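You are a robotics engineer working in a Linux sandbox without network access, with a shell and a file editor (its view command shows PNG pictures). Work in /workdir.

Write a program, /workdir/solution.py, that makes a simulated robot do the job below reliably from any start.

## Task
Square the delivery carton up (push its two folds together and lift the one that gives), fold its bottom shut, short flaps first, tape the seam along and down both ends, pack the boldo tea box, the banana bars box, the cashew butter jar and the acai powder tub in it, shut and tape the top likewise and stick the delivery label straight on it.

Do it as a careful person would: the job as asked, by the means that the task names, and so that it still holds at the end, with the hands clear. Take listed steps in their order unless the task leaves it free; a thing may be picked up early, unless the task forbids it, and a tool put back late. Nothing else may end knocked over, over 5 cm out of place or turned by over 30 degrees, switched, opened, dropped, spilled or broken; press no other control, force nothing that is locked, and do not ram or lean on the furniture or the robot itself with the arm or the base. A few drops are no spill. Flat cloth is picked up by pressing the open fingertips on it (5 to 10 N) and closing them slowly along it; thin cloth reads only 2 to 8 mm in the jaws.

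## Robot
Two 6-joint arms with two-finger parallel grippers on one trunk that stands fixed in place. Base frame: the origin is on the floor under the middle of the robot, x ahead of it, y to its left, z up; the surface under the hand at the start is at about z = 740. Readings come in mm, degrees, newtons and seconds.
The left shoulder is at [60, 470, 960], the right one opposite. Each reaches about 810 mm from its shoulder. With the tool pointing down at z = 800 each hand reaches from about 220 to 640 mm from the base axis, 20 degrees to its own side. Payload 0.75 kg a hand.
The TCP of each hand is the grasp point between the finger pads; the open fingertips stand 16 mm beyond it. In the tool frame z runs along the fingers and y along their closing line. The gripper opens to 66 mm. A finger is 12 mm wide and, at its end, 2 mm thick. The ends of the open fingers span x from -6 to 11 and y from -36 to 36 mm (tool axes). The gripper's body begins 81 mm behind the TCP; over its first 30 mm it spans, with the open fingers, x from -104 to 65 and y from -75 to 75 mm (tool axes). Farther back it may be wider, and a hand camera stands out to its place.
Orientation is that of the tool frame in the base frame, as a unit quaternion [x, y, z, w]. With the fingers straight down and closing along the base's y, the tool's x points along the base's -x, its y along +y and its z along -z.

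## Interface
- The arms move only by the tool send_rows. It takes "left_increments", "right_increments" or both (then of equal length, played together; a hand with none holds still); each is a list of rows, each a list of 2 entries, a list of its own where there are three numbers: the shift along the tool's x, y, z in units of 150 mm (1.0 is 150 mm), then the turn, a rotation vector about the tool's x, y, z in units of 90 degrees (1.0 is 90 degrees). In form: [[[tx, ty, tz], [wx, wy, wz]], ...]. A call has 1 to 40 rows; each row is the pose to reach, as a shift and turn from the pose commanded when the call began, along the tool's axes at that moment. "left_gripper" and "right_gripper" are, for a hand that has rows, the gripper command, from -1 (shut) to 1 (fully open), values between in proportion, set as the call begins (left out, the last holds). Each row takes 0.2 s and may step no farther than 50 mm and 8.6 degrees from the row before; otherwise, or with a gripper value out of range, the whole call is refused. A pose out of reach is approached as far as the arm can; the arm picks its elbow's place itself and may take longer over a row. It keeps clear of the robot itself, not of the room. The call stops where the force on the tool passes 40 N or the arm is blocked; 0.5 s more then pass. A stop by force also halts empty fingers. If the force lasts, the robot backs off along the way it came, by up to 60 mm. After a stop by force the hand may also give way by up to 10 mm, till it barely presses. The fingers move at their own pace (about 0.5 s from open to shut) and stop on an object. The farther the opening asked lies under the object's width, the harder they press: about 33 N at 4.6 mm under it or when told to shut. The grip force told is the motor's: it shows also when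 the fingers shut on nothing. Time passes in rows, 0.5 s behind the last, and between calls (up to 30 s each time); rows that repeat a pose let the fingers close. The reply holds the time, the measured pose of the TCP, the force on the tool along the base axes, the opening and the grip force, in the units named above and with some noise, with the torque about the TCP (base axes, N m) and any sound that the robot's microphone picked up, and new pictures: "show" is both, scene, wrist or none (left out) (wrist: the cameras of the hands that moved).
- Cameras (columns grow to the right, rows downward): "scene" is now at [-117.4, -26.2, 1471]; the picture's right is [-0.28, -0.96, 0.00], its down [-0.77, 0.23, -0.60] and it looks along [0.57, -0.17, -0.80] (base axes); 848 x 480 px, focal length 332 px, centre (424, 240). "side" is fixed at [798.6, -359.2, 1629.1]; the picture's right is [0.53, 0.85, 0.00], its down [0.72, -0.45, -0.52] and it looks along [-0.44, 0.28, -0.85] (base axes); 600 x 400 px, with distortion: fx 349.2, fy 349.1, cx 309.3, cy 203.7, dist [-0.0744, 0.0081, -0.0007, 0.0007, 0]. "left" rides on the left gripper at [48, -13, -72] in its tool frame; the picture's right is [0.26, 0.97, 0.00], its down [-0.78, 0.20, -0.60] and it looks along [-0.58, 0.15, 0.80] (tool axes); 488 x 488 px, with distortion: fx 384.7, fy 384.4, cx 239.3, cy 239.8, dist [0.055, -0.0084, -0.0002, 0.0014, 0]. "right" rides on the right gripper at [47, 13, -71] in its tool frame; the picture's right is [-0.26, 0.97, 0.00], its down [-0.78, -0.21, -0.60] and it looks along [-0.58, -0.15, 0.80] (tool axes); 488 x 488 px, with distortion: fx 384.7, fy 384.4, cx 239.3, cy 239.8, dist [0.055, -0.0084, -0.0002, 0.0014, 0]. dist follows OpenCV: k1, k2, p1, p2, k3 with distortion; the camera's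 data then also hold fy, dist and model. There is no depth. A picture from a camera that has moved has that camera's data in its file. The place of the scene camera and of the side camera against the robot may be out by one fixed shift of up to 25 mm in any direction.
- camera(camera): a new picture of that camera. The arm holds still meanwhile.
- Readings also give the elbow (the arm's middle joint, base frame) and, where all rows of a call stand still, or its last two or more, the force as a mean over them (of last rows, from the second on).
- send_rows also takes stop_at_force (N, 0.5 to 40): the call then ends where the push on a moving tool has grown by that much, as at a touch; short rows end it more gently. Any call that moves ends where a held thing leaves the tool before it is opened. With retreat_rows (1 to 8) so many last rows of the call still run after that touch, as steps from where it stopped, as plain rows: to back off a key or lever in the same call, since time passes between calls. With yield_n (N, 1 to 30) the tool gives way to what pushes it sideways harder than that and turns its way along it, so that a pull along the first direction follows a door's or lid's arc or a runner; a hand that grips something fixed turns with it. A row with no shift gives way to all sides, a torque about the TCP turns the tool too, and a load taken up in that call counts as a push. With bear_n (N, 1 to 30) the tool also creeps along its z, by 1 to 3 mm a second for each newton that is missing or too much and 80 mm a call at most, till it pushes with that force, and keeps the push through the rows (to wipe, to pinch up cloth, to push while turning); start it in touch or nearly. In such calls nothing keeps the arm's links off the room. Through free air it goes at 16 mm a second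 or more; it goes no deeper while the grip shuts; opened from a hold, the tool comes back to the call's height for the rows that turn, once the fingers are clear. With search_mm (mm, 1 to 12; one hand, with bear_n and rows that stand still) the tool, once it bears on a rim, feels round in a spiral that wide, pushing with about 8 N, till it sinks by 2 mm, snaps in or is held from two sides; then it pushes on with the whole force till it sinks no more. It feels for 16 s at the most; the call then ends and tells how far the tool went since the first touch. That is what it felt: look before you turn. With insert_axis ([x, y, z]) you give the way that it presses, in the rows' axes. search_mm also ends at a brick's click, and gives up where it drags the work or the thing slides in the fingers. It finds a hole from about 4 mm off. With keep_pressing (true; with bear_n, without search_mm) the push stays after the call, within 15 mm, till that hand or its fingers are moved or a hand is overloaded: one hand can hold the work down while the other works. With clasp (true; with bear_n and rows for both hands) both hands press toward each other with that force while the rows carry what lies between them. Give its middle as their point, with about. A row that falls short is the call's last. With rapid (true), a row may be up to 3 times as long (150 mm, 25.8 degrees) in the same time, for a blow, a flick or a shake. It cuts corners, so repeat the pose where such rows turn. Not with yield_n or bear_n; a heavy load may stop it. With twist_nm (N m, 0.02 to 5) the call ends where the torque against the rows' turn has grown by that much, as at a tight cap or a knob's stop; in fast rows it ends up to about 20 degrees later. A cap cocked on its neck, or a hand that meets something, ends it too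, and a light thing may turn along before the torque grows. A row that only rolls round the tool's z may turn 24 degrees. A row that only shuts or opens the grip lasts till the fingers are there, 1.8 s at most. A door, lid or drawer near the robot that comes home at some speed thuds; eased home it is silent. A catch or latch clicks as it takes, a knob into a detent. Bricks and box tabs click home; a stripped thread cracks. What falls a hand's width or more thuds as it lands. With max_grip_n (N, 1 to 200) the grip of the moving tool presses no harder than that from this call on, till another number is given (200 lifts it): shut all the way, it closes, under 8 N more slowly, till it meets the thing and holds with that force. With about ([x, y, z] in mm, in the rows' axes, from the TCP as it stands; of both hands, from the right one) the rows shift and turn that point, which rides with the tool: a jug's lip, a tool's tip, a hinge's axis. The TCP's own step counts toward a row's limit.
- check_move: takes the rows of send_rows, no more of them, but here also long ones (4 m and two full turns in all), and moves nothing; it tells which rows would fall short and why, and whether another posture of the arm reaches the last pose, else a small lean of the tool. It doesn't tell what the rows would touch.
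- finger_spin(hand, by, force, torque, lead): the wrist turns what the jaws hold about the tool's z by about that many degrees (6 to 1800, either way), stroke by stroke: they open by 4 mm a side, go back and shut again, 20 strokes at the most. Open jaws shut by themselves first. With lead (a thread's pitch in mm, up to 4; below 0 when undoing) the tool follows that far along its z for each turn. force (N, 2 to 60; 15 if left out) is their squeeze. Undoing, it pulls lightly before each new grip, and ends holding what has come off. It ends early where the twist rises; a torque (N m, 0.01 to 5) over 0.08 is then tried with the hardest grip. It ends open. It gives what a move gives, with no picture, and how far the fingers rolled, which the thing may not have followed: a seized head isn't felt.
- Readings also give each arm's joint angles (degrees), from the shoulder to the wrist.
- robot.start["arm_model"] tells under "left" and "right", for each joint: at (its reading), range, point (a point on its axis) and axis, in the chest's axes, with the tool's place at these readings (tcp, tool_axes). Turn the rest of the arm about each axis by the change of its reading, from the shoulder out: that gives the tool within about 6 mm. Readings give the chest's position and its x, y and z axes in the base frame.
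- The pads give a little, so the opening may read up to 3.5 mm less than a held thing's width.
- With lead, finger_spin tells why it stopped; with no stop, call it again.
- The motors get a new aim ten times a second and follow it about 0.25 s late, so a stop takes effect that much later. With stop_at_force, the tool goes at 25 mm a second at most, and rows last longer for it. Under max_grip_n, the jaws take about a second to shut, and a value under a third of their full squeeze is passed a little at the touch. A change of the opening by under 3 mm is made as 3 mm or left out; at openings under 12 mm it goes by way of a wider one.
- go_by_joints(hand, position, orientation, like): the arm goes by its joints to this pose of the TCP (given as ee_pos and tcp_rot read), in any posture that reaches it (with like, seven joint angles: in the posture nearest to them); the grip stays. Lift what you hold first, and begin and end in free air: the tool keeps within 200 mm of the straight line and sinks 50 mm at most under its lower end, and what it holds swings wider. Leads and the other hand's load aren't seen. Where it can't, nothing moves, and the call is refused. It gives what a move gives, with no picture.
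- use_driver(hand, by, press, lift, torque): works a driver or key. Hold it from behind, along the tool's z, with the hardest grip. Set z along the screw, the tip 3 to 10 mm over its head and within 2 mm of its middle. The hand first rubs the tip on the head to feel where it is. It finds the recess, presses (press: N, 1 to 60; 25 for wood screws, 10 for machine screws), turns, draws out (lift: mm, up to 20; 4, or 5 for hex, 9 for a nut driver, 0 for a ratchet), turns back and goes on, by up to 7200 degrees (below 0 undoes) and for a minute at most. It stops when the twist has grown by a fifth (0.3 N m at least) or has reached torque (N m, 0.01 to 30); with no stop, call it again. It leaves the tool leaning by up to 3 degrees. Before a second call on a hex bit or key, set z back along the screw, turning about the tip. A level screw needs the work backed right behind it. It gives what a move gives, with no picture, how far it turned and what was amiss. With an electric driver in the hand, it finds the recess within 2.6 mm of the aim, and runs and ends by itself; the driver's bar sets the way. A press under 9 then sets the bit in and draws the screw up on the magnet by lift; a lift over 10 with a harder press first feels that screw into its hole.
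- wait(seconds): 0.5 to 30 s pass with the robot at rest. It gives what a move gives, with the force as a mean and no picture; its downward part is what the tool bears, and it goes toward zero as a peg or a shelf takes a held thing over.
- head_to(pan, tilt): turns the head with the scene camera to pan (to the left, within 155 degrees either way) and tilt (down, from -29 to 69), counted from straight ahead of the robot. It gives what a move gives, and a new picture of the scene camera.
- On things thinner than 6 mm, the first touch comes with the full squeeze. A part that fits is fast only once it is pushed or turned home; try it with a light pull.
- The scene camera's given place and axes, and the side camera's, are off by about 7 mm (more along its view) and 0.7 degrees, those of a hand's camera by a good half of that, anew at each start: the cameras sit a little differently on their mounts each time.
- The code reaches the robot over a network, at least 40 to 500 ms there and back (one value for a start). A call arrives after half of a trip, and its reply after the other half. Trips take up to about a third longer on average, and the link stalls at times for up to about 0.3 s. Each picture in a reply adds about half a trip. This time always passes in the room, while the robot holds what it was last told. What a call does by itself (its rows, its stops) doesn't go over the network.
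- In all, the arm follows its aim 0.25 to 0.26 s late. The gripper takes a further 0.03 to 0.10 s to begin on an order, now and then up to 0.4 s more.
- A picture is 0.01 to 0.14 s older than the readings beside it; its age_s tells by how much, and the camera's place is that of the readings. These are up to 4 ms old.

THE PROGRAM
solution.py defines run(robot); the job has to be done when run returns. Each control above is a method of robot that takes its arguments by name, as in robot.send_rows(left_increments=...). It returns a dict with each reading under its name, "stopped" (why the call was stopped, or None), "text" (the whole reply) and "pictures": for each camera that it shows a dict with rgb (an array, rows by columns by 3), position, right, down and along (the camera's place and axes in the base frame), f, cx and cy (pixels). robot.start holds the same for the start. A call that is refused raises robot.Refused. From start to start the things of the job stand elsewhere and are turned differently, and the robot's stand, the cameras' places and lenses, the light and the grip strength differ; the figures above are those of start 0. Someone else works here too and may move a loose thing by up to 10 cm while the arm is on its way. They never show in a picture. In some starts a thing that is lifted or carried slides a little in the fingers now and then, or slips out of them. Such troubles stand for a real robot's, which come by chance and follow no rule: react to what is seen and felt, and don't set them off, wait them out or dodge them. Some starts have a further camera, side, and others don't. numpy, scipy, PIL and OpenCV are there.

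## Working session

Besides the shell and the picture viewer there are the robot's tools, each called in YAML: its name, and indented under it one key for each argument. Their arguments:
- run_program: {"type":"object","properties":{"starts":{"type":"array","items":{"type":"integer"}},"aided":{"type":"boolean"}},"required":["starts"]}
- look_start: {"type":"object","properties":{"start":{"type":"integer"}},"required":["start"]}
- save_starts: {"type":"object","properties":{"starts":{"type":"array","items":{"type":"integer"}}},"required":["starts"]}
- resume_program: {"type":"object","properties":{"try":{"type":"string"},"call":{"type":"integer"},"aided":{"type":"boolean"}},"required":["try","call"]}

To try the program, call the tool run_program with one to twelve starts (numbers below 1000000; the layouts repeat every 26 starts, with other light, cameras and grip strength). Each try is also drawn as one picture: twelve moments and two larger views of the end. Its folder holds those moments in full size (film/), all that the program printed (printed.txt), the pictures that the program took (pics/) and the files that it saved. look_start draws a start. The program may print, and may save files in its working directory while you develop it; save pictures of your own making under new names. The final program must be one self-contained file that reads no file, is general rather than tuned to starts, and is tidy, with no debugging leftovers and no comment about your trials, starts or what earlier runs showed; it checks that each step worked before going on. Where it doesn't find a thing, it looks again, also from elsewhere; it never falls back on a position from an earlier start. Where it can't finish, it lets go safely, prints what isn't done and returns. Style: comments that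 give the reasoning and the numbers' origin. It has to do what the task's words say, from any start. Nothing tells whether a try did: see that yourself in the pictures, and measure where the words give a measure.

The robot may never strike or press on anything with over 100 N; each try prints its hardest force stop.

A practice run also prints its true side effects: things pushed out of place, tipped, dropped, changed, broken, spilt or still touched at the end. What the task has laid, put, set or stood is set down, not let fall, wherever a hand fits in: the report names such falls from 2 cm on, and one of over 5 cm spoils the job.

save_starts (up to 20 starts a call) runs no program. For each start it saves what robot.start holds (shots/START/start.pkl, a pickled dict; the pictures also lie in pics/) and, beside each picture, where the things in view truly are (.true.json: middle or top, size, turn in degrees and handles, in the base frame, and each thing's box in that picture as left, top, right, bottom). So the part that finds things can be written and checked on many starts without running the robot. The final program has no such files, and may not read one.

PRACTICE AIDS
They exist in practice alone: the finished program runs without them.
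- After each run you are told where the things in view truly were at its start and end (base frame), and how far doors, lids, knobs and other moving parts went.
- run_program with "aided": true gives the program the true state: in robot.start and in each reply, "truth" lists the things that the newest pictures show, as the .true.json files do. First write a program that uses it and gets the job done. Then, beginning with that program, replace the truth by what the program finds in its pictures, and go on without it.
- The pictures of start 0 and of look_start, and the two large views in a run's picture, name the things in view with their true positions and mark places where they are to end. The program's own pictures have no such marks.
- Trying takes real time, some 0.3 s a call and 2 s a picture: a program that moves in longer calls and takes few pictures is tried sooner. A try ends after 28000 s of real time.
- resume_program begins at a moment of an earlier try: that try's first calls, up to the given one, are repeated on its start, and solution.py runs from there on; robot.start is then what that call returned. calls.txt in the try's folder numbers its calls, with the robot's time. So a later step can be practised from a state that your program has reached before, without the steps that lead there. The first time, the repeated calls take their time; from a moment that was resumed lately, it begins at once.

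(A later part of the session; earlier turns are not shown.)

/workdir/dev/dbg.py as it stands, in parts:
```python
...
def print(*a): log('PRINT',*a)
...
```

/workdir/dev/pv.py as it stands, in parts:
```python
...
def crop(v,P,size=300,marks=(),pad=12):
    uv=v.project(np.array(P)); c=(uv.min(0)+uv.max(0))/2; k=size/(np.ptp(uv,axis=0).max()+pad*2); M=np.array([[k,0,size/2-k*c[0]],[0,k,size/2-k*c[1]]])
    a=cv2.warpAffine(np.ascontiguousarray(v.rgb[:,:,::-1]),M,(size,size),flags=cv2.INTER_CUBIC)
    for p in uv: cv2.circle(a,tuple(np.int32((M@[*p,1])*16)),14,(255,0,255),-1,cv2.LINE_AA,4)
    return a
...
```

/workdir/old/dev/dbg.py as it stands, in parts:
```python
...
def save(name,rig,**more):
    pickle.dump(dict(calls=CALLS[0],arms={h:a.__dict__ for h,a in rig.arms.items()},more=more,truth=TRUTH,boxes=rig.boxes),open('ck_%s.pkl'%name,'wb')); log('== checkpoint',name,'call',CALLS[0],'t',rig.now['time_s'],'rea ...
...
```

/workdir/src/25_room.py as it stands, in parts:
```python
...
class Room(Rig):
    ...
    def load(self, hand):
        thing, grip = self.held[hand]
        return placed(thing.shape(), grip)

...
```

run_program:
  starts: [78,84]
  aided: true

```text
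start 78: the program ran to its end; ended at 531 s after 332 calls; force stops 0; side effects: none; picture: runs/092_start78/film.png
truly, at the start (base frame, mm): delivery carton middle [384.0, -190.0, 742.0], turned -92.0 degrees; boldo tea box middle [259.0, 185.0, 770.0], turned 67.0 degrees; delivery carton inside top [339.0, -188.0, 818.0], turned -92.0 degrees; banana bars box middle [415.0, 51.0, 761.0], turned -15.0 degrees; cashew butter jar middle [389.0, 217.0, 773.0], turned 52.0 degrees; acai powder tub middle [558.0, -55.0, 777.0], turned 93.0 degrees; delivery label middle [535.0, 95.0, 815.0], turned -87.0 degrees; delivery carton left bottom flap middle [300.0, -152.0, 748.0], turned to 0.0 degrees (shut 90.0, open 0.0); delivery carton front bottom flap middle [295.0, -187.0, 742.0], turned to 0.0 degrees (shut 90.0, open 0.0); delivery carton left wall middle [385.0, -154.0, 748.0], turned to 2.0 degrees (shut 90.0, open 0.0); delivery carton left top flap middle [470.0, -157.0, 748.0], turned to 0.0 degrees (shut 90.0, open 0.0); delivery carton back bottom flap middle [290.0, -336.0, 751.0], turned to 0.0 degrees (shut 90.0, open 0.0); delivery carton front top flap middle [472.0, -193.0, 742.0], turned to 0.0 degrees (shut 90.0, open 0.0); delivery carton back wall middle [379.0, -339.0, 751.0], turned to 178.0 degrees (shut 90.0, open 0.0); delivery carton right bottom flap middle [293.0, -372.0, 744.0], turned to -0.0 degrees (shut 90.0, open 0.0); delivery carton right wall middle [377.0, -375.0, 744.0], turned to 2.0 degrees (shut 90.0, open 0.0)
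truly, at the end (base frame, mm): delivery carton middle [459.0, -71.0, 866.0], turned 156.0 degrees; boldo tea box middle [259.0, 185.0, 770.0], turned 67.0 degrees; delivery carton inside top [427.0, -141.0, 911.0], turned 156.0 degrees; banana bars box middle [437.0, 345.0, 761.0], turned 9.0 degrees; cashew butter jar middle [389.0, 217.0, 773.0], turned 52.0 degrees; acai powder tub middle [468.0, -735.0, 777.0], turned 36.0 degrees; delivery label middle [535.0, 95.0, 815.0], turned -87.0 degrees; green tape gun middle [473.0, -583.0, 769.0], turned 16.0 degrees; delivery carton back wall middle [392.0, -210.0, 866.0], turned to 91.3 degrees (shut 90.0, open 0.0); delivery carton back top flap middle [393.0, -209.0, 778.0], turned to 1.5 degrees (shut 90.0, open 0.0); delivery carton left wall middle [527.0, -187.0, 866.0], turned to 88.7 degrees (shut 90.0, open 0.0); delivery carton left top flap middle [527.0, -187.0, 782.0], turned to 1.2 degrees (shut 90.0, open 0.0); delivery carton back bottom flap middle [408.0, -175.0, 917.0], turned to 90.2 degrees (shut 90.0, open 0.0)
truly, parts that move: delivery carton left bottom flap turns from 90 (shut) to 0 (open) degrees: 0 at the start, 0 to 103.1 on the way, 90 at the end; delivery carton front bottom flap turns from 90 (shut) to 0 (open) degrees: 0 at the start, 0 to 90.3 on the way, 90.3 at the end; delivery carton left wall turns from 90 (shut) to 0 (open) degrees: 2 at the start, 2 to 135 on the way, 88.7 at the end; delivery carton left top flap turns from 90 (shut) to 0 (open) degrees: 0 at the start, 0 to 1.2 on the way, 1.2 at the end; delivery carton back bottom flap turns from 90 (shut) to 0 (open) degrees: 0 at the start, -2.6 to 90.3 on the way, 90.2 at the end; delivery carton front top flap turns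 from 90 (shut) to 0 (open) degrees: 0 at the start, -4 to 1.6 on the way, -0.9 at the end; delivery carton back wall turns from 90 (shut) to 0 (open) degrees: 178 at the start, 45 to 178 on the way, 91.3 at the end; delivery carton right bottom flap turns from 90 (shut) to 0 (open) degrees: -0 at the start, -0 to 102.1 on the way, 90 at the end

start 84: the program did not end by itself; ended at 619 s after 336 calls; force stops 0; side effects: ord gun is still touched; picture: runs/092_start84/film.png
truly, at the start (base frame, mm): boldo tea box middle [333.0, 29.0, 770.0], turned 166.0 degrees; delivery carton inside top [421.0, -263.0, 818.0], turned -119.0 degrees; banana bars box middle [427.0, -89.0, 761.0], turned 172.0 degrees; cashew butter jar middle [307.0, 166.0, 773.0], turned 167.0 degrees; acai powder tub middle [512.0, 145.0, 777.0], turned 1.0 degrees; delivery label middle [513.0, 19.0, 815.0], turned -93.0 degrees; delivery carton back bottom flap middle [309.0, -372.0, 751.0], turned to 0.0 degrees (shut 90.0, open 0.0); label feeder middle [539.0, 18.0, 777.0], turned -93.0 degrees; delivery carton back wall middle [386.0, -416.0, 751.0], turned to 178.0 degrees (shut 90.0, open 0.0); delivery carton front bottom flap middle [382.0, -242.0, 742.0], turned to 0.0 degrees (shut 90.0, open 0.0); delivery carton right bottom flap middle [295.0, -405.0, 744.0], turned to -0.0 degrees (shut 90.0, open 0.0); delivery carton left bottom flap middle [403.0, -213.0, 748.0], turned to 0.0 degrees (shut 90.0, open 0.0); delivery carton right wall middle [369.0, -447.0, 744.0], turned to 2.0 degrees (shut 90.0, open 0.0); delivery carton left wall middle [477.0, -254.0, 748.0], turned to 2.0 degrees (shut 90.0, open 0.0); delivery carton back top flap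 middle [464.0, -459.0, 751.0], turned to 0.0 degrees (shut 90.0, open 0.0); delivery carton right top flap middle [443.0, -488.0, 744.0], turned to -0.0 degrees (shut 90.0, open 0.0)
truly, at the end (base frame, mm): delivery carton middle [461.0, -69.0, 866.0], turned 156.0 degrees; boldo tea box middle [409.0, 286.0, 770.0], turned 177.0 degrees; delivery carton inside top [430.0, -139.0, 911.0], turned 156.0 degrees; banana bars box middle [589.0, 266.0, 761.0], turned 141.0 degrees; cashew butter jar middle [307.0, 166.0, 773.0], turned 167.0 degrees; acai powder tub middle [512.0, 145.0, 777.0], turned 1.0 degrees; delivery label middle [513.0, 19.0, 815.0], turned -93.0 degrees; green tape gun middle [252.0, -66.0, 1124.0], turned -33.0 degrees; delivery carton right bottom flap middle [360.0, -109.0, 913.0], turned to 90.0 degrees (shut 90.0, open 0.0); delivery carton right wall middle [325.0, -93.0, 866.0], turned to 87.9 degrees (shut 90.0, open 0.0); delivery carton back bottom flap middle [410.0, -172.0, 917.0], turned to 90.2 degrees (shut 90.0, open 0.0); delivery carton front bottom flap middle [446.0, -104.0, 917.0], turned to 90.3 degrees (shut 90.0, open 0.0); delivery carton back wall middle [394.0, -207.0, 866.0], turned to 92.1 degrees (shut 90.0, open 0.0); delivery carton left bottom flap middle [496.0, -166.0, 913.0], turned to 90.0 degrees (shut 90.0, open 0.0); delivery carton right top flap middle [325.0, -93.0, 782.0], turned to 0.0 degrees (shut 90.0, open 0.0); delivery carton left wall middle [530.0, -183.0, 866.0], turned to 87.9 degrees (shut 90.0, open 0.0)
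truly, parts that move: delivery carton back bottom flap turns from 90 (shut) to 0 (open) degrees: 0 at the start, -2.4 to 90.3 on the way, 90.2 at the end; delivery carton back wall turns from 90 (shut) to 0 (open) degrees: 178 at the start, 45 to 178 on the way, 92.1 at the end; delivery carton front bottom flap turns from 90 (shut) to 0 (open) degrees: 0 at the start, 0 to 90.4 on the way, 90.3 at the end; delivery carton right bottom flap turns from 90 (shut) to 0 (open) degrees: -0 at the start, -1.2 to 102.8 on the way, 90 at the end; delivery carton left bottom flap turns from 90 (shut) to 0 (open) degrees: 0 at the start, 0 to 105.4 on the way, 90 at the end; delivery carton right wall turns from 90 (shut) to 0 (open) degrees: 2 at the start, 2 to 135 on the way, 87.9 at the end; delivery carton left wall turns from 90 (shut) to 0 (open) degrees: 2 at the start, 2 to 135 on the way, 87.9 at the end; delivery carton back top flap turns from 90 (shut) to 0 (open) degrees: 0 at the start, -9.4 to 4.3 on the way, 0.7 at the end
```

```bash
cd /workdir && ls runs/091_start78/pics | tr '\n' ' ' | cut -c1-2500; echo; cat src/50_bench.py
```

```text
000_left.json 000_left.png 000_right.json 000_right.png 000_scene.json 000_scene.png 000_side.json 000_side.png 004_scene.json 004_scene.png 006_left.json 006_left.png 009_left.json 009_left.png 011_left.json 011_left.png 014_left.json 014_left.png 016_left.json 016_left.png 019_left.json 019_left.png 023_left.json 023_left.png 027_left.json 027_left.png 030_left.json 030_left.png 033_left.json 033_left.png 037_right.json 037_right.png 039_right.json 039_right.png 042_right.json 042_right.png 045_right.json 045_right.png 047_right.json 047_right.png 050_right.json 050_right.png 052_right.json 052_right.png 057_right.json 057_right.png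 060_right.json 060_right.png 062_right.json 062_right.png 065_scene.json 065_scene.png 066_scene.json 066_scene.png 071_scene.json 071_scene.png 072_left.json 072_left.png 075_scene.json 075_scene.png 080_scene.json 080_scene.png 081_left.json 081_left.png 095_scene.json 095_scene.png 101_scene.json 101_scene.png 102_left.json 102_left.png 105_scene.json 105_scene.png 110_scene.json 110_scene.png 111_left.json 111_left.png 129_scene.json 129_scene.png 133_scene.json 133_scene.png 138_scene.json 138_scene.png 142_scene.json 142_scene.png 143_left.json 143_left.png 144_right.json 144_right.png 161_scene.json 161_scene.png 169_scene.json 169_scene.png 171_scene.json 171_scene.png 180_scene.json 180_scene.png 187_scene.json 187_scene.png 188_left.json 188_left.png 189_right.json 189_right.png 199_scene.json 199_scene.png 204_scene.json 204_scene.png 212_scene.json 212_scene.png 217_scene.json 217_scene.png 227_scene.json 227_scene.png 228_scene.json 228_scene.png 234_scene.json 234_scene.png 235_left.json 235_left.png 241_scene.json 241_scene.png 242_scene.json 242_scene.png 246_scene.json 246_scene.png 247_right.json 247_right.png 256_scene.json 256_scene.png 260_scene.json 260_scene.png 261_left.json 261_left.png 267_scene.json 267_scene.png 268_scene.json 268_scene.png 272_scene.json 272_scene.png 273_right.json 273_right.png 281_scene.json 281_scene.png 284_scene.json 284_scene.png 285_left.json 285_left.png 291_scene.json 291_scene.png 292_scene.json 292_scene.png 295_scene.json 295_scene.png 296_right.json 296_right.png 305_scene.json 305_scene.png 309_scene.json 309_scene.png 310_left.json 310_left.png 316_scene.json 316_scene.png 317_scene.json 317_scene.png 321_scene.json 321_scene.png 322_right.json 322_right.png 331_scene.json 331_scene.png 335_scene.json 335_scene.png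 336_left.json 336_left.png 342_scene.json 342_scen

# -------------------------------------------------------- seeing and handling
SURE = 0.3    # a match from which on a thing counts as seen
STRAY = 110.0  # how far someone may have moved a thing


def mark_step(thing):
    """A spacing that gives some hundred marks on a thing's edges."""
    return max(max(part.half) for part in thing.parts) / 10 + 2


class Bench(Room):
    """The robot at the table, with its cameras."""

    def __init__(self, robot):
        super().__init__(robot)
        self.errors = None
        self.whites = {}
        self.hidden = set()  # the things that did not show under the hand, but did once it had drawn back
        self.table = Thing("table", table_shape, (-20, 20), (6,))

    def shoot(self, camera):
        picture = self.call("camera", camera=camera)["pictures"][camera]
        joints, openings = ({hand: read(hand) for hand in HANDS} for read in (self.read_joints, self.opening))
        return View(camera, picture, joints, openings)

    def develop(self, view):
        view.correct(self.errors)
        view.white = self.whites.get(view.name, view.white)
        for hand in HANDS:
            view.cover(arm_spheres(hand, view.joints[hand] + self.arms[hand].zero, view.openings[hand]))
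        return view

    def look(self, *cameras):
        return [self.develop(self.shoot(camera)) for camera in cameras]

    def calibrate(self):
        """Look at the table from many postures, and learn from that where the joints and cameras truly are."""
        # Till the things are found, the arms keep above the goods and short of the table's far half.
        unknown = Thing("unknown", lambda: [block((700, 0, 40), (1800, 3000, 80)),
                                            block((790, -150, 150), (400, 1000, 280))])
        unknown.state = vec(0, 0, TABLE, 0)
        self.things = [unknown]
        for hand, arm in self.arms.items():
            arm.q, arm.sent = self.joints(hand), self.read_pose(hand)
        for hand in HANDS:
            self.take_charge(hand)
        self.park(*HANDS)
        self.call("head_to", pan=-10, tilt=48)
        views = []
        for hand in HANDS:
            for q in TOUR[hand]:
                self.travel(Stand(hand, vec(*q)))
                views.append(self.shoot(hand))
            self.park(hand)
        views.insert(0, self.shoot("scene"))
        self.errors = calibrate(views)
        for hand, arm in self.arms.items():
            arm.q, arm.zero = arm.q - arm.zero + self.errors[hand][:6], self.errors[hand][:6]
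        self.things = []
        ahead = cells_round((520, -130), (150, 550), 10) @ np.eye(2, 3) + TABLE * Z
        tones = [look_up(view.tones, view.project(ahead))[view.shows(ahead)] for view in map(self.develop, views)]
        for camera in DOUBT:  # the brighter half of what lies ahead is bare table
            seen = np.vstack([some for some, view in zip(tones, views) if view.name == camera])
            self.whites[camera] = np.median(seen[seen[:, 0] >= np.median(seen[:, 0])], 0)
        return list(map(self.develop, views))

    def take_charge(self, hand):
        """Rows count from the pose last commanded; a small joint move makes that a known one."""
        self.swing(hand, self.joints(hand) - vec(0, 2, 1, 0, 0, 0))

    def screens(self, thing):
        """The parts that may hide a thing."""
        carried = [placed(self.load(hand), self.pose(hand)) for hand in self.held if self.held[hand][0] is not thing]
        return sum(carried, self.obstacles((thing, "table")))

    def refit(self, thing, views, starts=None, rise=0):
        """Correct a thing's state from the best of some guesses; tells how well it shows there, 0 if not.

        rise: the doubt of its height.
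        """
        others, step = self.screens(thing), mark_step(thing)
        doubt = np.r_[6, 6, rise, 4 * (np.ptp(thing.yaws) > 1), thing.loose]
        found = [(0, thing.state)]
        for start in starts or [thing.state]:
            state = fit(thing.at, start, doubt, views, others, step)
            edges, colour = match(views, thing.at(state), others, step)[0], paint(views[0], thing.at(state))[0]
            stayed = start is thing.state  # then plain edges will do, for an arm's shadow changes the colours
            if edges >= SURE and colour >= 0.2 or stayed and edges >= 1.5 * SURE:
                found.append((edges + 0.5 * colour + 0.04 * stayed, state))
        score, thing.state = max(found, key=lambda one: one[0])
        return score

    def search(self, thing, view, cells=None, yaws=None, more=()):
        """Seek a thing in a view at some places, else all over the table; more views help to fit it."""
        parts = thing.at(thing.state * np.r_[0, 0, 1, 0, np.ones(len(thing.loose))])
        if cells is None:
            cells = cells_round(self.table.parts[0].middle[:2], (480, 720), 8)
            free = gaps_to(np.c_[cells, np.full(len(cells), self.top + 30)], self.screens(thing)) > 5
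            cells = cells[free & (self.inside_table(cells) > -20)]
            core = min((part for part in parts if part.colour not in (None, "white")),
                       key=lambda part: (not part.round, norm(part.middle[:2])))
            spots = cells[np.argsort(-paint(view, [core], (cells - core.middle[:2]) @ np.eye(2, 3)))[:1500]]
            cells = cells[cdist(cells, spots).min(1) <= norm(core.middle[:2]) + 1]
        reach = max(norm(part.middle[:2]) + max(part.half) for part in parts)
        yaws = np.arange(*(yaws or thing.yaws), atan2(14, reach))
        others, step = self.screens(thing), 2 * mark_step(thing)
        guesses = [sweep(thing.at, np.r_[thing.state[:4], angles], view, others, step, cells, yaws)
                   for angles in dict.fromkeys([tuple(thing.state[4:]), *thing.guesses])]
        return self.refit(thing, [view, *more], [thing.state, *guesses[0], *(some[0] for some in guesses[1:] if some)])

    def search_fallen(self, good, view):
        """Seek a good upright anywhere, and toppled where its colour shows nearby; that has to match twice as well."""
        state, cells = good.state, cells_round(good.state[:2], 240, 6)
        spots = cells[view.likeness(cells @ np.eye(2, 3) + (self.top + 25) * Z, good.colour) > 0.4]
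        found = [(1e-6, good.tilt, state)]
        for tilt in good.tilts if len(spots) else (0,):
            good.tip(tilt)
            score = self.search(good, view, cells[cdist(cells, spots).min(1) < 35] if tilt else None)
            found.append((score * (not tilt or score > 1.9 * SURE), tilt, good.state))
            good.state = state
        score, tilt, good.state = max(found, key=lambda one: one[0])
        good.tip(tilt)
        return score > SURE

    def scan(self, thing, views, index, values):
        """Set one of a thing's measures to that of some values at which it matches best."""
        others, step = self.screens(thing), mark_step(thing)
        thing.state = max((np.r_[thing.state[:index], value, thing.state[index + 1:]] for value in values),
                          key=lambda state: match(views, thing.at(state), others, step)[0])

    def find_table(self, view):
        """Its far edge and its ends give its place; at its near edge the picture darkens most toward the robot."""
        table, depths = self.table, np.arange(620, 820, 2)
        for guess in sweep(table.at, vec(0, 0, TABLE, 0, 720), view, self.screens(table), 100,
                           cells_round((1000, -180), (160, 280), 10), np.arange(*table.yaws, 1.0)):
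            lines = guess[:3] + (np.linspace(-600 * Y, 600 * Y, 80) - depths[:, None, None] * X) @ rot_z(guess[3]).T
            bright = look_up(view.tones, view.project(lines))[..., 0]
            drops = np.clip(bright[:-6] - bright[6:], -1, 1).mean(1)
            table.state = np.r_[guess[:4], depths[3 + drops.argmax()]]
            if self.refit(table, [view]):
                return
        raise Trouble("the table's edges do not show")

    def inside_table(self, points):
        """How far inside the table's edges points lie."""
        top, = self.table.parts
        return (top.half[:2] - np.abs((points[..., :2] - top.middle[:2]) @ top.axes[:2, :2])).min(-1)

    def follow(self, thing, within=24, hands=()):
        """See where a thing has got to, with the head's camera and those of some hands; tells how far off it was."""
        view, *more = self.look("scene", *hands)
        before = thing.state
        yaws = before[3] + np.clip(thing.yaws - np.mean(thing.yaws), -min(30, within / 2), min(30, within / 2))
        if not self.search(thing, view, cells_round(before[:2], within, 4 + within / 60), tuple(yaws), more):
            raise Trouble(f"the {thing.name} is not where it should be")
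        return norm(thing.state[:2] - before[:2]) + abs(thing.state[3] - before[3])

    def confirm(self, thing, hands=()):
        """Make sure that no one has moved a thing since it was last seen, unless the hand has proved to hide it."""
        off = possible(self.follow, thing, STRAY, hands)
        if off is None and thing not in self.hidden:
            self.hidden.add(thing)
            raise Trouble(f"the {thing.name} does not show")
        self.hidden.discard(thing)
        if off and off > 12:
            raise Trouble(f"the {thing.name} has been moved")

    def watch(self, hand, eyes, target):
        """A picture of a place by a hand's camera, from one of some points."""
        picture = self.robot.start["pictures"][hand]
        p, R = pose_in(self.robot.start, hand)
        mount = inverse(compose(inverse((p, R)), (vec(*picture["position"]), tool(picture["along"], R[:, 1]))))
        poses = [compose((eye, tool(target - eye, Y + 0.01 * X) @ rot_z(roll)), mount)
                 for eye in eyes for roll in range(0, 360, 30)]
        self.travel(self.choose(hand, (dict(over=leg(pose)) for pose in poses), least=ROOMY, enough=ROOMY))
        return self.look(hand)[0]

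    def find(self, *things):
        """Seek things with the arms out of the way; where the head's camera fails, the hands' look from above."""
        self.park(*(hand for hand in HANDS if not self.arms[hand].push.any()))
        view, = self.look("scene")
        lost = [thing for thing in things if not self.refit(thing, [view]) or thing.loose]
        self.things = [thing for thing in self.things if thing not in lost]
        for hand, y in ((None, 0), ("left", 250), ("left", 0), ("right", -250), ("right", -550)):
            if hand and lost and not self.arms[hand].push.any():
                eyes = [vec(x, (y + SHOULDER[hand][1]) / 2, 1200) for x in (380, 300)]
                view = self.watch(hand, eyes, vec(480, y, self.top))
                self.park(hand)
            for thing in list(lost):
                if (self.search_fallen if isinstance(thing, Good) else self.search)(thing, view):
                    lost.remove(thing)
                    self.things.append(thing)
        self.things += lost
        self.hidden -= set(lost)
        if lost:
            raise Trouble("not to be found: " + ", ".join(thing.name for thing in lost))

    def reach(self, *ways):
        """Travel to where ways begin, and look once more from there before the hands close in."""
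        thing, hands = ways[0].thing, [way.hand for way in ways]
        self.travel(*ways)
        self.settle(*hands)
        self.confirm(thing, hands)
        self.do("over", *ways)
        self.settle(*hands)

    def take(self, way, width, force, kg):
        """Grip a way's thing and lift it."""
        hand, thing = way.hand, way.thing
        self.reach(way)
        self.do("down", way)
        self.grip(rows=6, force=force, **{hand: 0})
        if abs(self.opening(hand) - width) > 7:
            raise Trouble(f"the fingers missed the {thing.name}")
        self.things.remove(thing)
        self.held[hand] = thing, inverse(way.legs["down"].poses[-1])
        self.arms[hand].load = kg
        self.do("up", way)

    def let_go(self, hand, opening):
        thing, grip = self.held.pop(hand)
        p, R = compose(self.pose(hand), grip)
        thing.state = np.r_[p[:2], thing.state[2], atan2(R[1, 0], R[0, 0]), thing.state[4:]]
        self.things.append(thing)
        self.arms[hand].load = 0.0
        self.grip(**{hand: opening})

    def set_down(self, way):
        self.travel(Stand(way.hand, way.start))
        self.settle(way.hand)
        self.do("down", way)
        self.let_go(way.hand, way.opening)
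        self.do("up", way)

    def put_back(self, hand, *onto):
        thing, grip = self.held[hand]
        poses = [compose((thing.state[:3] + Z, rot_z(thing.state[3] + yaw)), inverse(grip)) for yaw in ASKEW]
        self.set_down(self.choose(hand, (put_legs(pose, 75) for pose in poses), None, WIDE, onto, least=0))

    def withdraw(self):
        """After a trouble: let go of the carton, draw the hands back, and note what has dropped out of them."""
        self.call("wait", seconds=1.5)  # by then emptied fingers have shut
        for hand in HANDS:
            arm = self.arms[hand]
            if arm.load and self.opening(hand) < 9:
                self.let_go(hand, 30)
            elif hand not in self.held and self.opening(hand) < 9:
                self.grip(**{hand: 20})
            (p, R), gap = arm.aim, self.gauge(hand)
            if gap(arm.q) < ROOMY:
                back = 0 if hand in self.held else -R[:, 2]
                for way in ([40 * back + 10 * Z, 80 * back + 30 * Z], [30 * back + 10 * Z, 80 * Z], [80 * Z], [30 * Z]):
                    if possible(self.move, {hand: [(p + by, R) for by in way]}, 20):
                        break
            if norm(self.miss(hand)) > ASTRAY / 2:
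                self.take_charge(hand)
```

```bash
cd /workdir && cat dev/tr.py; python3 - <<'E'
from PIL import Image
import json
d='runs/091_start78/pics/'
W=Image.new('RGB',(1464,976))
for k,n in enumerate((247,273,296)):
    W.paste(Image.open(d+'%d_right.png'%n).rotate(180),(488*k,0))
    j=json.load(open(d+'%d_right.json'%n)); print({a:j[a] for a in ('position','along','right')})
    W.paste(Image.open(d+'%d_scene.png'%(n-1)).crop((500,130,744,374)).resize((488,488),Image.LANCZOS),(488*k,488))
W.save('v/a.png')
E
grep -n -A14 "see tape gun" runs/092_start78/log.txt | tail -60 | cut -c1-170 | head -40
```

```text
"""reading a try's trace"""
from pv import *
DRY=True; exec(open('/workdir/dev/dbg.py').read().split('def freeze')[1].split('def trace_back')[0].join(['import io\ndef freeze','']))
def I(v): return str(np.round(v).astype(int).tolist()).replace(' ','')
class Try:
    def __init__(s,name):
        if isinstance(name,int): name=sorted(glob.glob(f'/workdir/runs/*_start{name}'))[-1]
        s.d=d=name if '/' in name else '/workdir/runs/'+name; s.R=[]; f=open(d+'/trace.pkl','rb')
        while f.peek(1): s.R.append(pickle.load(f))
        s.cal=next((r[2:] for r in s.R if r[1]=='cal'),None)
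    def of(s,kind): return [(r[0],)+r[2:] for r in s.R if r[1]==kind]
    def job(s,call=1e9):
        """the job as at the last refit/grip up to a call"""
        class F: start=None
        j=Job(F); thaw(j,[r for r in s.R if r[1] in('refit','grip') and r[0]<=call][-1][-1],True); return j
    def view(s,id,j=None):
        _,cam,q,o=[r for r in s.of('view') if r[0]==id][0]; ids=[r[0] for r in s.of('view') if r[1]==cam]; f=sorted(glob.glob(f'{s.d}/pics/*_{cam}.png'),key=lambda f:int(f.split('/')[-1].split('_')[0]))[ids.index(id)-len(ids)-(cam=='scene')][:-4]; c=json.load(open(f+'.json')); c['rgb']=cv2.imread(f+'.png')[:,:,::-1].copy()
        v=View(cam,c,q,o); v.id=id; return (j or s.job()).develop(v)
    def truth(s,call=1e9):
        T={}
        for c,t in s.of('truth'):
            if c<=call: T.update(t)
        return T
    def read(s,call): return [r for r in s.of('read') if r[0]<=call][-1][2]
def show(ims,n=4):
    cv2.imwrite('/workdir/v/a.png',grid(ims,min(n,len(ims))))
if os.path.exists('/workdir/v/a.png'): os.remove('/workdir/v/a.png')
{'position': [471.9, -602.0, 914.4], 'along': [-0.6026, -0.0218, -0.7978], 'right': [0.0065, -0.9997, 0.0224]}
{'position': [485.3, -612.4, 915.1], 'along': [-0.5962, 0.0138, -0.8028], 'right': [-0.0513, -0.9985, 0.0209]}
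{'position': [485.0, -613.2, 914.8], 'along': [-0.6047, 0.0249, -0.7961], 'right': [-0.0613, -0.998, 0.0153]}
6:    see tape gun [52] 0.69 [429,-608,769,14,0] d[429,-608,0,14,0]
7-    see label feeder [52] 0.58 [558,104,740,4] d[558,104,0,4]
8-    see boldo tea box [52] 0.67 [256,192,740,67] d[256,192,0,67]
9-    see banana bars box [52] 0.65 [413,57,740,-13] d[413,57,0,-13]
10-    see cashew butter jar [52] 0.61 [387,225,740,0] d[387,225,0,0]
11-    see acai powder tub [52] 0.56 [557,-47,740,0] d[557,-47,0,0]
12-    see carton [53] 0.58 [381,-182,740,-91,2] d[0,0,0,0,0]
13-    see leaflet [53] 0.49 [636,-258,740,3] d[0,-1,0,0]
14:    see tape gun [53] 0.71 [429,-609,769,14,0] d[-1,-1,0,0,0]
15-    see label feeder [53] 0.59 [558,103,740,4] d[0,0,0,0]
16-    see boldo tea box [53] 0.67 [257,192,740,67] d[0,0,0,0]
17-    see banana bars box [53] 0.65 [413,57,740,-14] d[0,0,0,-1]
18-    see cashew butter jar [53] 0.60 [387,225,740,0] d[0,0,0,0]
19-    see acai powder tub [53] 0.56 [556,-47,740,0] d[-1,0,0,0]
20-    see carton [53] 0.58 [381,-182,740,-91,2] d[0,0,0,0,0]
21:    see tape gun [53] 0.71 [428,-609,769,14,0] d[0,0,0,0,0]
22-    see carton [52, 6, 8] 0.38 [382,-183,739,-92,2] d[0,-1,-1,0,0]
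23-    see carton [52, 6, 8] 0.38 [382,-183,739,-92,2] d[0,0,0,0,0]
24-    see leaflet [52, 6, 8] 0.39 [639,-259,737,4] d[3,-1,-2,0]
25:    see tape gun [52, 6, 8] 0.41 [430,-612,766,14,0] d[2,-2,-2,0,0]
26-    see label feeder [52, 6, 8] 0.37 [560,104,738,4] d[1,0,-1,0]
27-    see boldo tea box [52, 6, 8] 0.59 [258,193,739,67] d[1,0,0,0]
28-    see banana bars box [52, 6, 8] 0.44 [413,58,739,-14] d[0,0,0,-1]
29-    see cashew butter jar [52, 6, 8] 0.40 [387,225,737,0] d[1,1,-2,0]
30-    see acai powder tub [52, 6, 8] 0.36 [557,-48,738,0] d[1,-1,-1,0]
31-== 1 square the carton up #53 t105 real 238
32-    chose L ['touch', 'level'] [0] gap 37 [49,48,79,-119,-33,0]
33-    chose R ['touch', 'level'] [0] gap 35 [-20,23,125,48,59,-54]
34-    chose L ['touch', 'level'] [2] gap 10 [47,46,83,-116,-25,3]
35-    chose L ['touch', 'level'] [2] gap 14 [48,45,85,-116,-19,9]
36-    chose L ['touch', 'level'] [4] gap 13 [45,48,79,-119,-36,-4]
37-    chose L ['touch', 'level'] [6] gap 17 [48,42,93,-104,-16,-2]
38-    chose R ['touch', 'level'] [0] gap 20 [-10,27,117,51,58,-47]
39-    chose R ['pinch', 'lift'] [1] gap 13 [85,14,139,-104,61,62]
--
169:    see tape gun [248] 0.72 [430,-612,766,14,0] d[0,0,0,0,0]
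170:    see tape gun [248] 0.72 [430,-612,766,14,0] d[0,0,0,0,0]
171-    chose R ['down', 'up'] [9] gap 39 [-21,20,108,0,53,145]
172-    chose R ['down', 'up'] [9] gap 39 [-21,20,108,0,53,145]
173:    see tape gun [252, 253] 0.53 [431,-613,766,14,0] d[0,-1,0,1,0]
```

View /workdir/v/a.png

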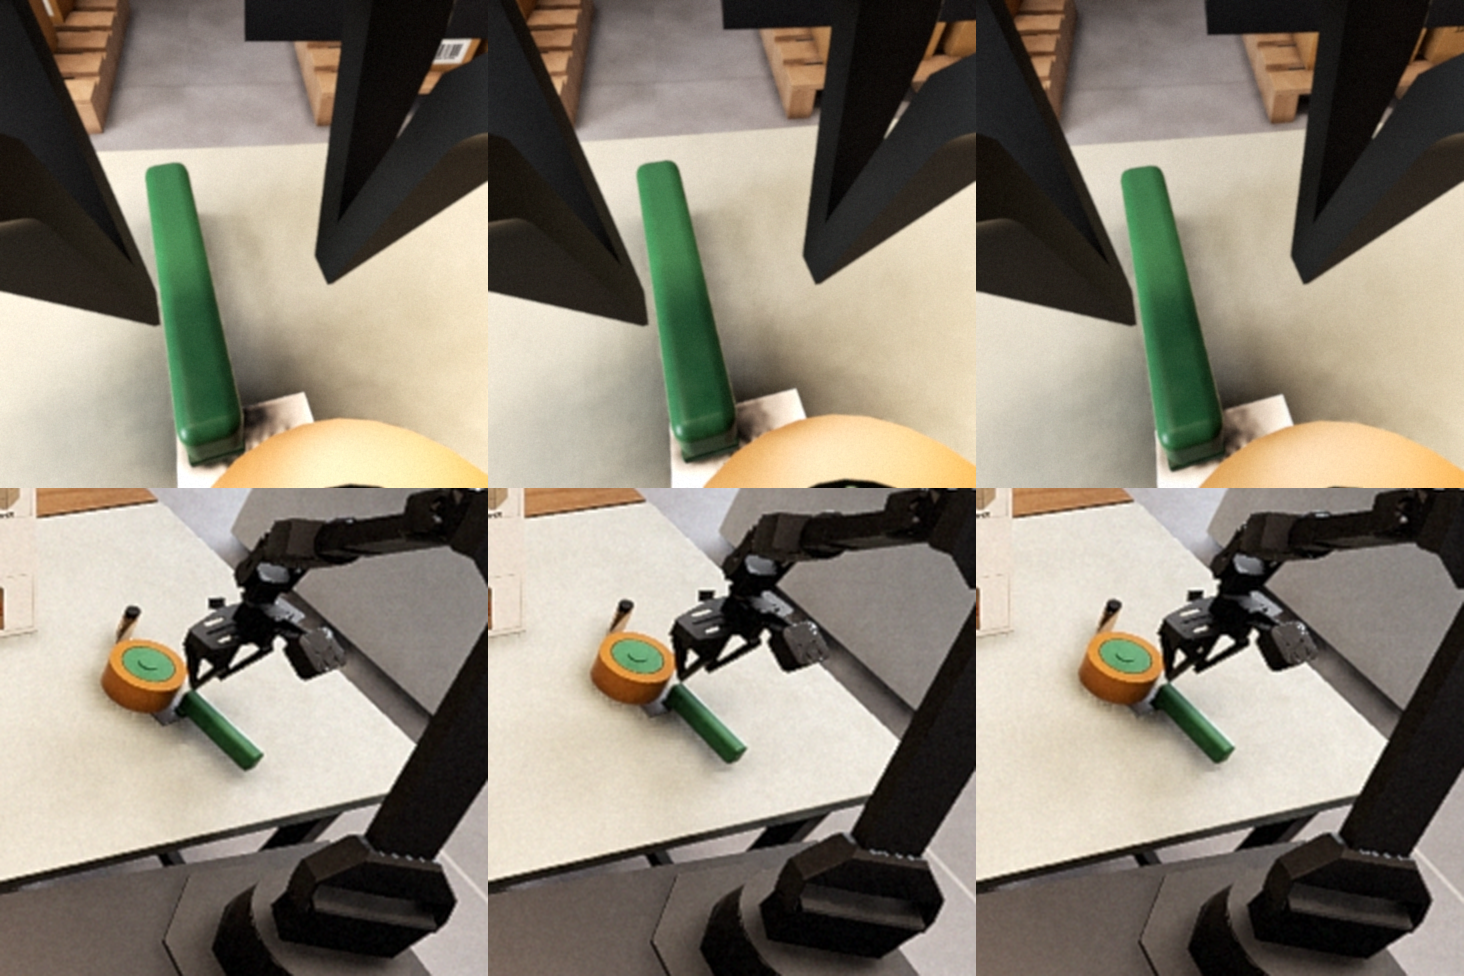

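```bash
cd /workdir && cat src/30_sight.py; grep zeros runs/092_start*/log.txt; ls runs/092_start78/pics | grep right.png | tr '\n' ' '; python3 - <<'E'
import json,glob
for r in ('091','092'):
  for f in sorted(glob.glob(f'runs/{r}_start78/pics/*_right.json'))[11:16]:
    j=json.load(open(f)); print(f,{a:j[a] for a in ('position','along','right')})
E
cat runs/091_start78/pics/247_right.json; cmp runs/091_start78/pics/000_scene.png runs/092_start78/pics/000_scene.png
```

```text
# --------------------------------------------------------------- calibration
# What is unknown at a start, with its likely size: for each arm the six joints'
# zeros, and for each camera its shift and turn along its own axes.
DOUBT = {"left": vec(1, 1, 1, 2, 2, 2, 3, 3, 6, 0.5, 0.5, 0.5), "scene": vec(*[1] * 6, 15, 15, 18, 0.7, 0.7, 0.7)}
DOUBT["right"] = DOUBT["left"]
# Postures that look at the table's far middle, picked from many so that the zeros come out surest.
TOUR = {"left": [(27, 29, 66, 64, 66, 26), (27, 19, 73, 32, 87, 3), (56, 45, 61, -38, 47, 7),
                 (74, 50, 60, -83, 70, -112), (93, -25, 146, -54, 73, 28), (92, -35, 150, -106, 51, -97),
                 (3, -40, 140, -97, -64, -139), (5, 0, 148, -79, -76, 147), (74, 42, 65, 104, -61, 47),
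                 (77, 43, 67, 132, -65, -125)],
        "right": [(-29, -25, 141, 59, 86, -41), (-40, -23, 146, 72, 97, -21), (35, 18, 77, 41, 46, 93),
                  (55, 47, 58, -52, 93, 10), (64, 36, 63, -59, 74, -77), (100, -17, 133, -93, 76, -80),
                  (93, -17, 156, -60, 83, 47), (-18, 10, 113, -121, -83, 133), (83, -43, 157, 72, -53, 70),
                  (60, 42, 63, 140, -67, -79)]}

# The tones of things less the table's, measured in pictures under many lights.
COLOURS = {"white": (0, -0.03, 0), "card": (-0.62, 0.55, 0.06), "green": (-0.5, -0.06, 0.4),
           "yellow": (-0.25, 0.85, 0.2), "brown": (-1, 1.03, -0.04), "purple": (-0.48, -0.18, -0.5),
           "orange": (-0.45, 1.1, 0.2), "black": (-1.7, -0.08, -0.02), "print": (-0.63, 0.71, 0.04)}


class View:
    """A picture and its camera, whose given place is corrected by the calibration."""

    def __init__(self, name, picture, joints, openings=None):
        self.name, self.rgb, self.joints, self.openings = name, picture["rgb"], joints, openings
        axes = np.column_stack([picture[axis] for axis in ("right", "down", "along")])
        self.given = vec(*picture["position"]), Rotation.from_matrix(axes).as_matrix()
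        self.eye, self.axes = self.given
        self.focal = vec(picture["f"], picture.get("fy", picture["f"]))
        self.centre = vec(picture["cx"], picture["cy"]) - 0.5  # counted from the first pixel's middle
        self.dist = vec(*picture.get("dist", np.zeros(5)))
        self.arms = np.full(self.rgb.shape[:2], np.inf, np.float32)  # how far off an arm is, where one shows
        self.white = np.zeros(3)

    def correct(self, errors):
        zero, shift, tilt = np.split(errors[self.name], (6, 9))
        self.eye, self.axes = self.given[0] + self.given[1] @ shift, self.given[1] @ turn(tilt)
        if self.name in HANDS:
            q = self.joints[self.name]
            (p0, R0), (p, R) = forward(self.name, q), forward(self.name, q + zero)
            self.eye, self.axes = p + R @ R0.T @ (self.eye - p0), R @ R0.T @ self.axes
        return self

    def project(self, points):
        d = (points - self.eye) @ self.axes
        x, y = np.moveaxis(np.clip(d[..., :2] / np.maximum(d[..., 2:], 1), -1.6, 1.6), -1, 0)
        k1, k2, p1, p2, k3 = self.dist
        r = x * x + y * y
        s = 1 + r * (k1 + r * (k2 + r * k3)) + 2 * (p1 * y + p2 * x)
        return np.stack([x * s + p2 * r, y * s + p1 * r], -1) * self.focal + self.centre

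    def rays(self, pixels):
        xy = cv2.undistortPoints(((pixels - self.centre) / self.focal)[:, None], np.eye(3), self.dist)[:, 0]
        rays = np.c_[xy, np.ones(len(xy))] @ self.axes.T
        return rays / np.linalg.norm(rays, axis=1, keepdims=True)

    def cover(self, spheres):
        """Mark what an arm hides."""
        middles, radii = spheres[:, :3], spheres[:, 3]
        depth = (middles - self.eye) @ self.axes[:, 2]
        far = np.linalg.norm(middles - self.eye, axis=1)
        for k in np.argsort(-far):
            if depth[k] > 0.45 * far[k]:
                size = (1.15 * radii[k] + 2) * self.focal[0] * far[k] / depth[k] ** 2
                cv2.circle(self.arms, self.project(middles[k]).astype(int).tolist(), int(size + 2), far[k], -1)

    def shows(self, points, parts=()):
        """Which points are in the picture, and neither behind an arm nor behind one of the parts."""
        seen = look_up(self.arms, self.project(points)) > np.linalg.norm(points - self.eye, axis=-1) + 15
        if parts:
            middle, axes, half = stacked(parts)
            half[[part.round for part in parts], :2] *= 0.7  # the box inside a cylinder
            start = (self.eye - middle[:, None]) @ axes
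            ray = (points - self.eye) @ axes + 1e-9
            half = np.maximum(half - 0.7, 0.01)[:, None] * np.sign(ray)
            enter, leave = ((-half - start) / ray).max(2), ((half - start) / ray).min(2)
            seen &= ~(enter < np.minimum(leave, 0.998)).any(0)
        return seen

    @cached_property
    def tones(self):
        """Brightness, red against blue, green against both; as logarithms, so that shade shifts only the first."""
        logs = np.log(cv2.GaussianBlur(np.float32(self.rgb), None, 1.5 if self.name in HANDS else 0.7) + 16)
        return cv2.transform(logs, np.float32([[1 / 3] * 3, [1, 0, -1], [-0.5, 1, -0.5]]))

    @cached_property
    def contrast(self):
        """The picture in shades that put an edge where it truly is, colour counting for more than shadow."""
        blurred = cv2.GaussianBlur(np.float32(self.rgb), None, 1.5 if self.name in HANDS else 0.6)
        return cv2.transform(blurred, np.float32([[0.25] * 3, [1, 0, -1], [-0.7, 1.4, -0.7]]))

    @cached_property
    def grain(self):
        """The cosine and sine of twice the angle of the edges' normal; faint or tangled edges count little."""
        gx, gy = (cv2.Sobel(self.contrast, -1, *order) / 8 for order in ((1, 0), (0, 1)))
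        xx, yy, xy = (gx * gx).sum(2), (gy * gy).sum(2), (gx * gy).sum(2)
        field = np.dstack([xx - yy, 2 * xy]) / (xx + yy + 40)[..., None]
        return cv2.GaussianBlur(field, None, 3.0 if self.name in HANDS else 1.0)

    def likeness(self, points, colour):
        """From 0 to 1, how like a colour the picture is at points. Bright light pales the strong colours."""
        colour = vec(*COLOURS[colour])
        tones = look_up(self.tones, self.project(points)) - self.white
        off = (tones - colour) / (vec(0.3, 0.1, 0.06) + abs(colour) / 4)
        return np.exp(-0.5 * (off * off).sum(-1))


def look_up(image, pixels):
    """An image's values at pixels; 0 outside it."""
    u, v = np.moveaxis(np.rint(pixels).astype(int), -1, 0)
    inside = (u > 2) & (v > 2) & (u < image.shape[1] - 3) & (v < image.shape[0] - 3)
    values = image[v * inside, u * inside]
    values[~inside] = 0
    return values


def skew_of(a, b, base):
    """By what angle two rays, from cameras a base apart, miss each other."""
    u, v = np.cross(base, a), np.cross(base, b)
    return np.degrees((u * b).sum(-1) / np.sqrt((u * u).sum(-1) + (v * v).sum(-1) + 1e-9))


def calibrate(views):
    """The errors (as in DOUBT) at which the rays to like spots in the pictures meet."""
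    sift, spots, looks = cv2.SIFT_create(2500, contrastThreshold=0.015), [], []
    for view in views:
        keys, look = sift.detectAndCompute(cv2.cvtColor(view.rgb, cv2.COLOR_RGB2GRAY), None)
        spots.append(view.rays(np.array([key.pt for key in keys]) - 0.25) @ view.axes)  # SIFT's own shift
        looks.append(np.sqrt(look / (look.sum(1, keepdims=True) + 1e-9)))

    def errors_of(x):
        return {name: part * DOUBT[name] for name, part in zip(DOUBT, x.reshape(3, -1))}

    def pairs_within(limit):
        for (i, a), (j, b) in itertools.combinations(enumerate(views), 2):
            u, v, base = spots[i] @ a.axes.T, spots[j] @ b.axes.T, unit(b.eye - a.eye)
            # Rays that meet lie in one plane with the base and draw together ahead.
            may = (np.abs(np.cross(base, u) @ v.T) < sin(limit)) & ((u @ base)[:, None] - v @ base > -sin(limit))
            like = np.where(may, looks[i] @ looks[j].T, 0)
            rows, best = np.arange(len(u)), like.argmax(1)
            first, mutual = like[rows, best], like.argmax(0)[best] == rows
            like[rows, best] = 0
            good = mutual & (1 - first < 0.55 * (1 - np.maximum(like.max(1), 0.85)))
            good &= np.linalg.norm(spots[i] - spots[j][best], axis=1) > 0.02  # the fingers ride along
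            if good.sum() >= 8:
                keep = rows[good][np.argsort(-first[good])[:120]]
                yield i, j, spots[i][keep], spots[j][best[keep]]

    def skews(x):
        placed = [view.correct(errors_of(x)) for view in views]
        return [skew_of(u @ placed[i].axes.T, v @ placed[j].axes.T, placed[j].eye - placed[i].eye)
                for i, j, u, v in pairs]

    x = np.zeros(36)
    for limit, scales in ((14, (3, 1.5, 0.7, 0.3, 0.15)), (1.2, (0.15, 0.06))):
        pairs = list(pairs_within(limit))
        if len(pairs) < len(views):
            raise Trouble("the cameras see too little in common")
        for scale in np.repeat(scales, 4):
            r = np.concatenate(skews(x))
            J = np.column_stack([(np.concatenate(skews(x + step)) - r) / 1e-3 for step in np.eye(36) * 1e-3])
            weights = 0.3 / scale ** 2 / (1 + (r / scale) ** 2) ** 2
            x = x - np.linalg.solve(J.T * weights @ J + np.eye(36), J.T @ (weights * r) + x)
    return errors_of(x)


runs/092_start78/log.txt:  zeros [array([ 0.2,  0. ,  0.6, -1.9,  0.4, -1.6]), array([-0.1,  0.3, -0.3,  1.4,  0.1, -0.1])]
runs/092_start84/log.txt:  zeros [array([-0.8, -0.1,  0.1,  0.2, -0.2,  0.5]), array([-1.3, -0.2, -0.3,  5. , -1.6, -2.9])]
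000_right.png 037_right.png 039_right.png 042_right.png 045_right.png 047_right.png 050_right.png 052_right.png 057_right.png 060_right.png 062_right.png 095_right.png 132_right.png 196_right.png 269_right.png 347_right.png runs/091_start78/pics/144_right.json {'position': [374.9, -440.7, 876.0], 'along': [0.5604, 0.3888, -0.7312], 'right': [0.2192, 0.7819, 0.5837]}
runs/091_start78/pics/189_right.json {'position': [538.8, -161.2, 1113.3], 'along': [-0.0989, -0.0813, -0.9918], 'right': [0.7674, -0.6407, -0.0241]}
runs/091_start78/pics/247_right.json {'position': [471.9, -602.0, 914.4], 'along': [-0.6026, -0.0218, -0.7978], 'right': [0.0065, -0.9997, 0.0224]}
runs/091_start78/pics/273_right.json {'position': [485.3, -612.4, 915.1], 'along': [-0.5962, 0.0138, -0.8028], 'right': [-0.0513, -0.9985, 0.0209]}
runs/091_start78/pics/296_right.json {'position': [485.0, -613.2, 914.8], 'along': [-0.6047, 0.0249, -0.7961], 'right': [-0.0613, -0.998, 0.0153]}
runs/092_start78/pics/095_right.json {'position': [461.4, -37.4, 880.3], 'along': [0.9817, -0.1347, -0.1349], 'right': [0.1574, 0.9719, 0.1755]}
runs/092_start78/pics/132_right.json {'position': [360.4, -441.9, 871.8], 'along': [0.5852, 0.4026, -0.7039], 'right': [0.2657, 0.7249, 0.6355]}
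runs/092_start78/pics/196_right.json {'position': [538.4, -163.2, 1112.2], 'along': [-0.1035, -0.0641, -0.9926], 'right': [0.76, -0.6489, -0.0374]}
runs/092_start78/pics/269_right.json {'position': [477.8, -613.1, 914.1], 'along': [-0.5978, -0.0128, -0.8015], 'right': [-0.0054, -0.9998, 0.0199]}
runs/092_start78/pics/347_right.json {'position': [481.7, -610.0, 915.2], 'along': [-0.6023, -0.0342, -0.7976], 'right': [0.0322, -0.9993, 0.0185]}
{"position": [471.9, -602.0, 914.4], "right": [0.0065, -0.9997, 0.0224], "down": [-0.7981, 0.0083, 0.6026], "along": [-0.6026, -0.0218, -0.7978], "f": 384.7, "cx": 239.3, "cy": 239.8, "fy": 384.4, "dist": [0.055, -0.0084, -0.0002, 0.0014, 0], "model": "radial", "age_s": 0.11}runs/091_start78/pics/000_scene.png runs/092_start78/pics/000_scene.png differ: byte 93644, line 372
```

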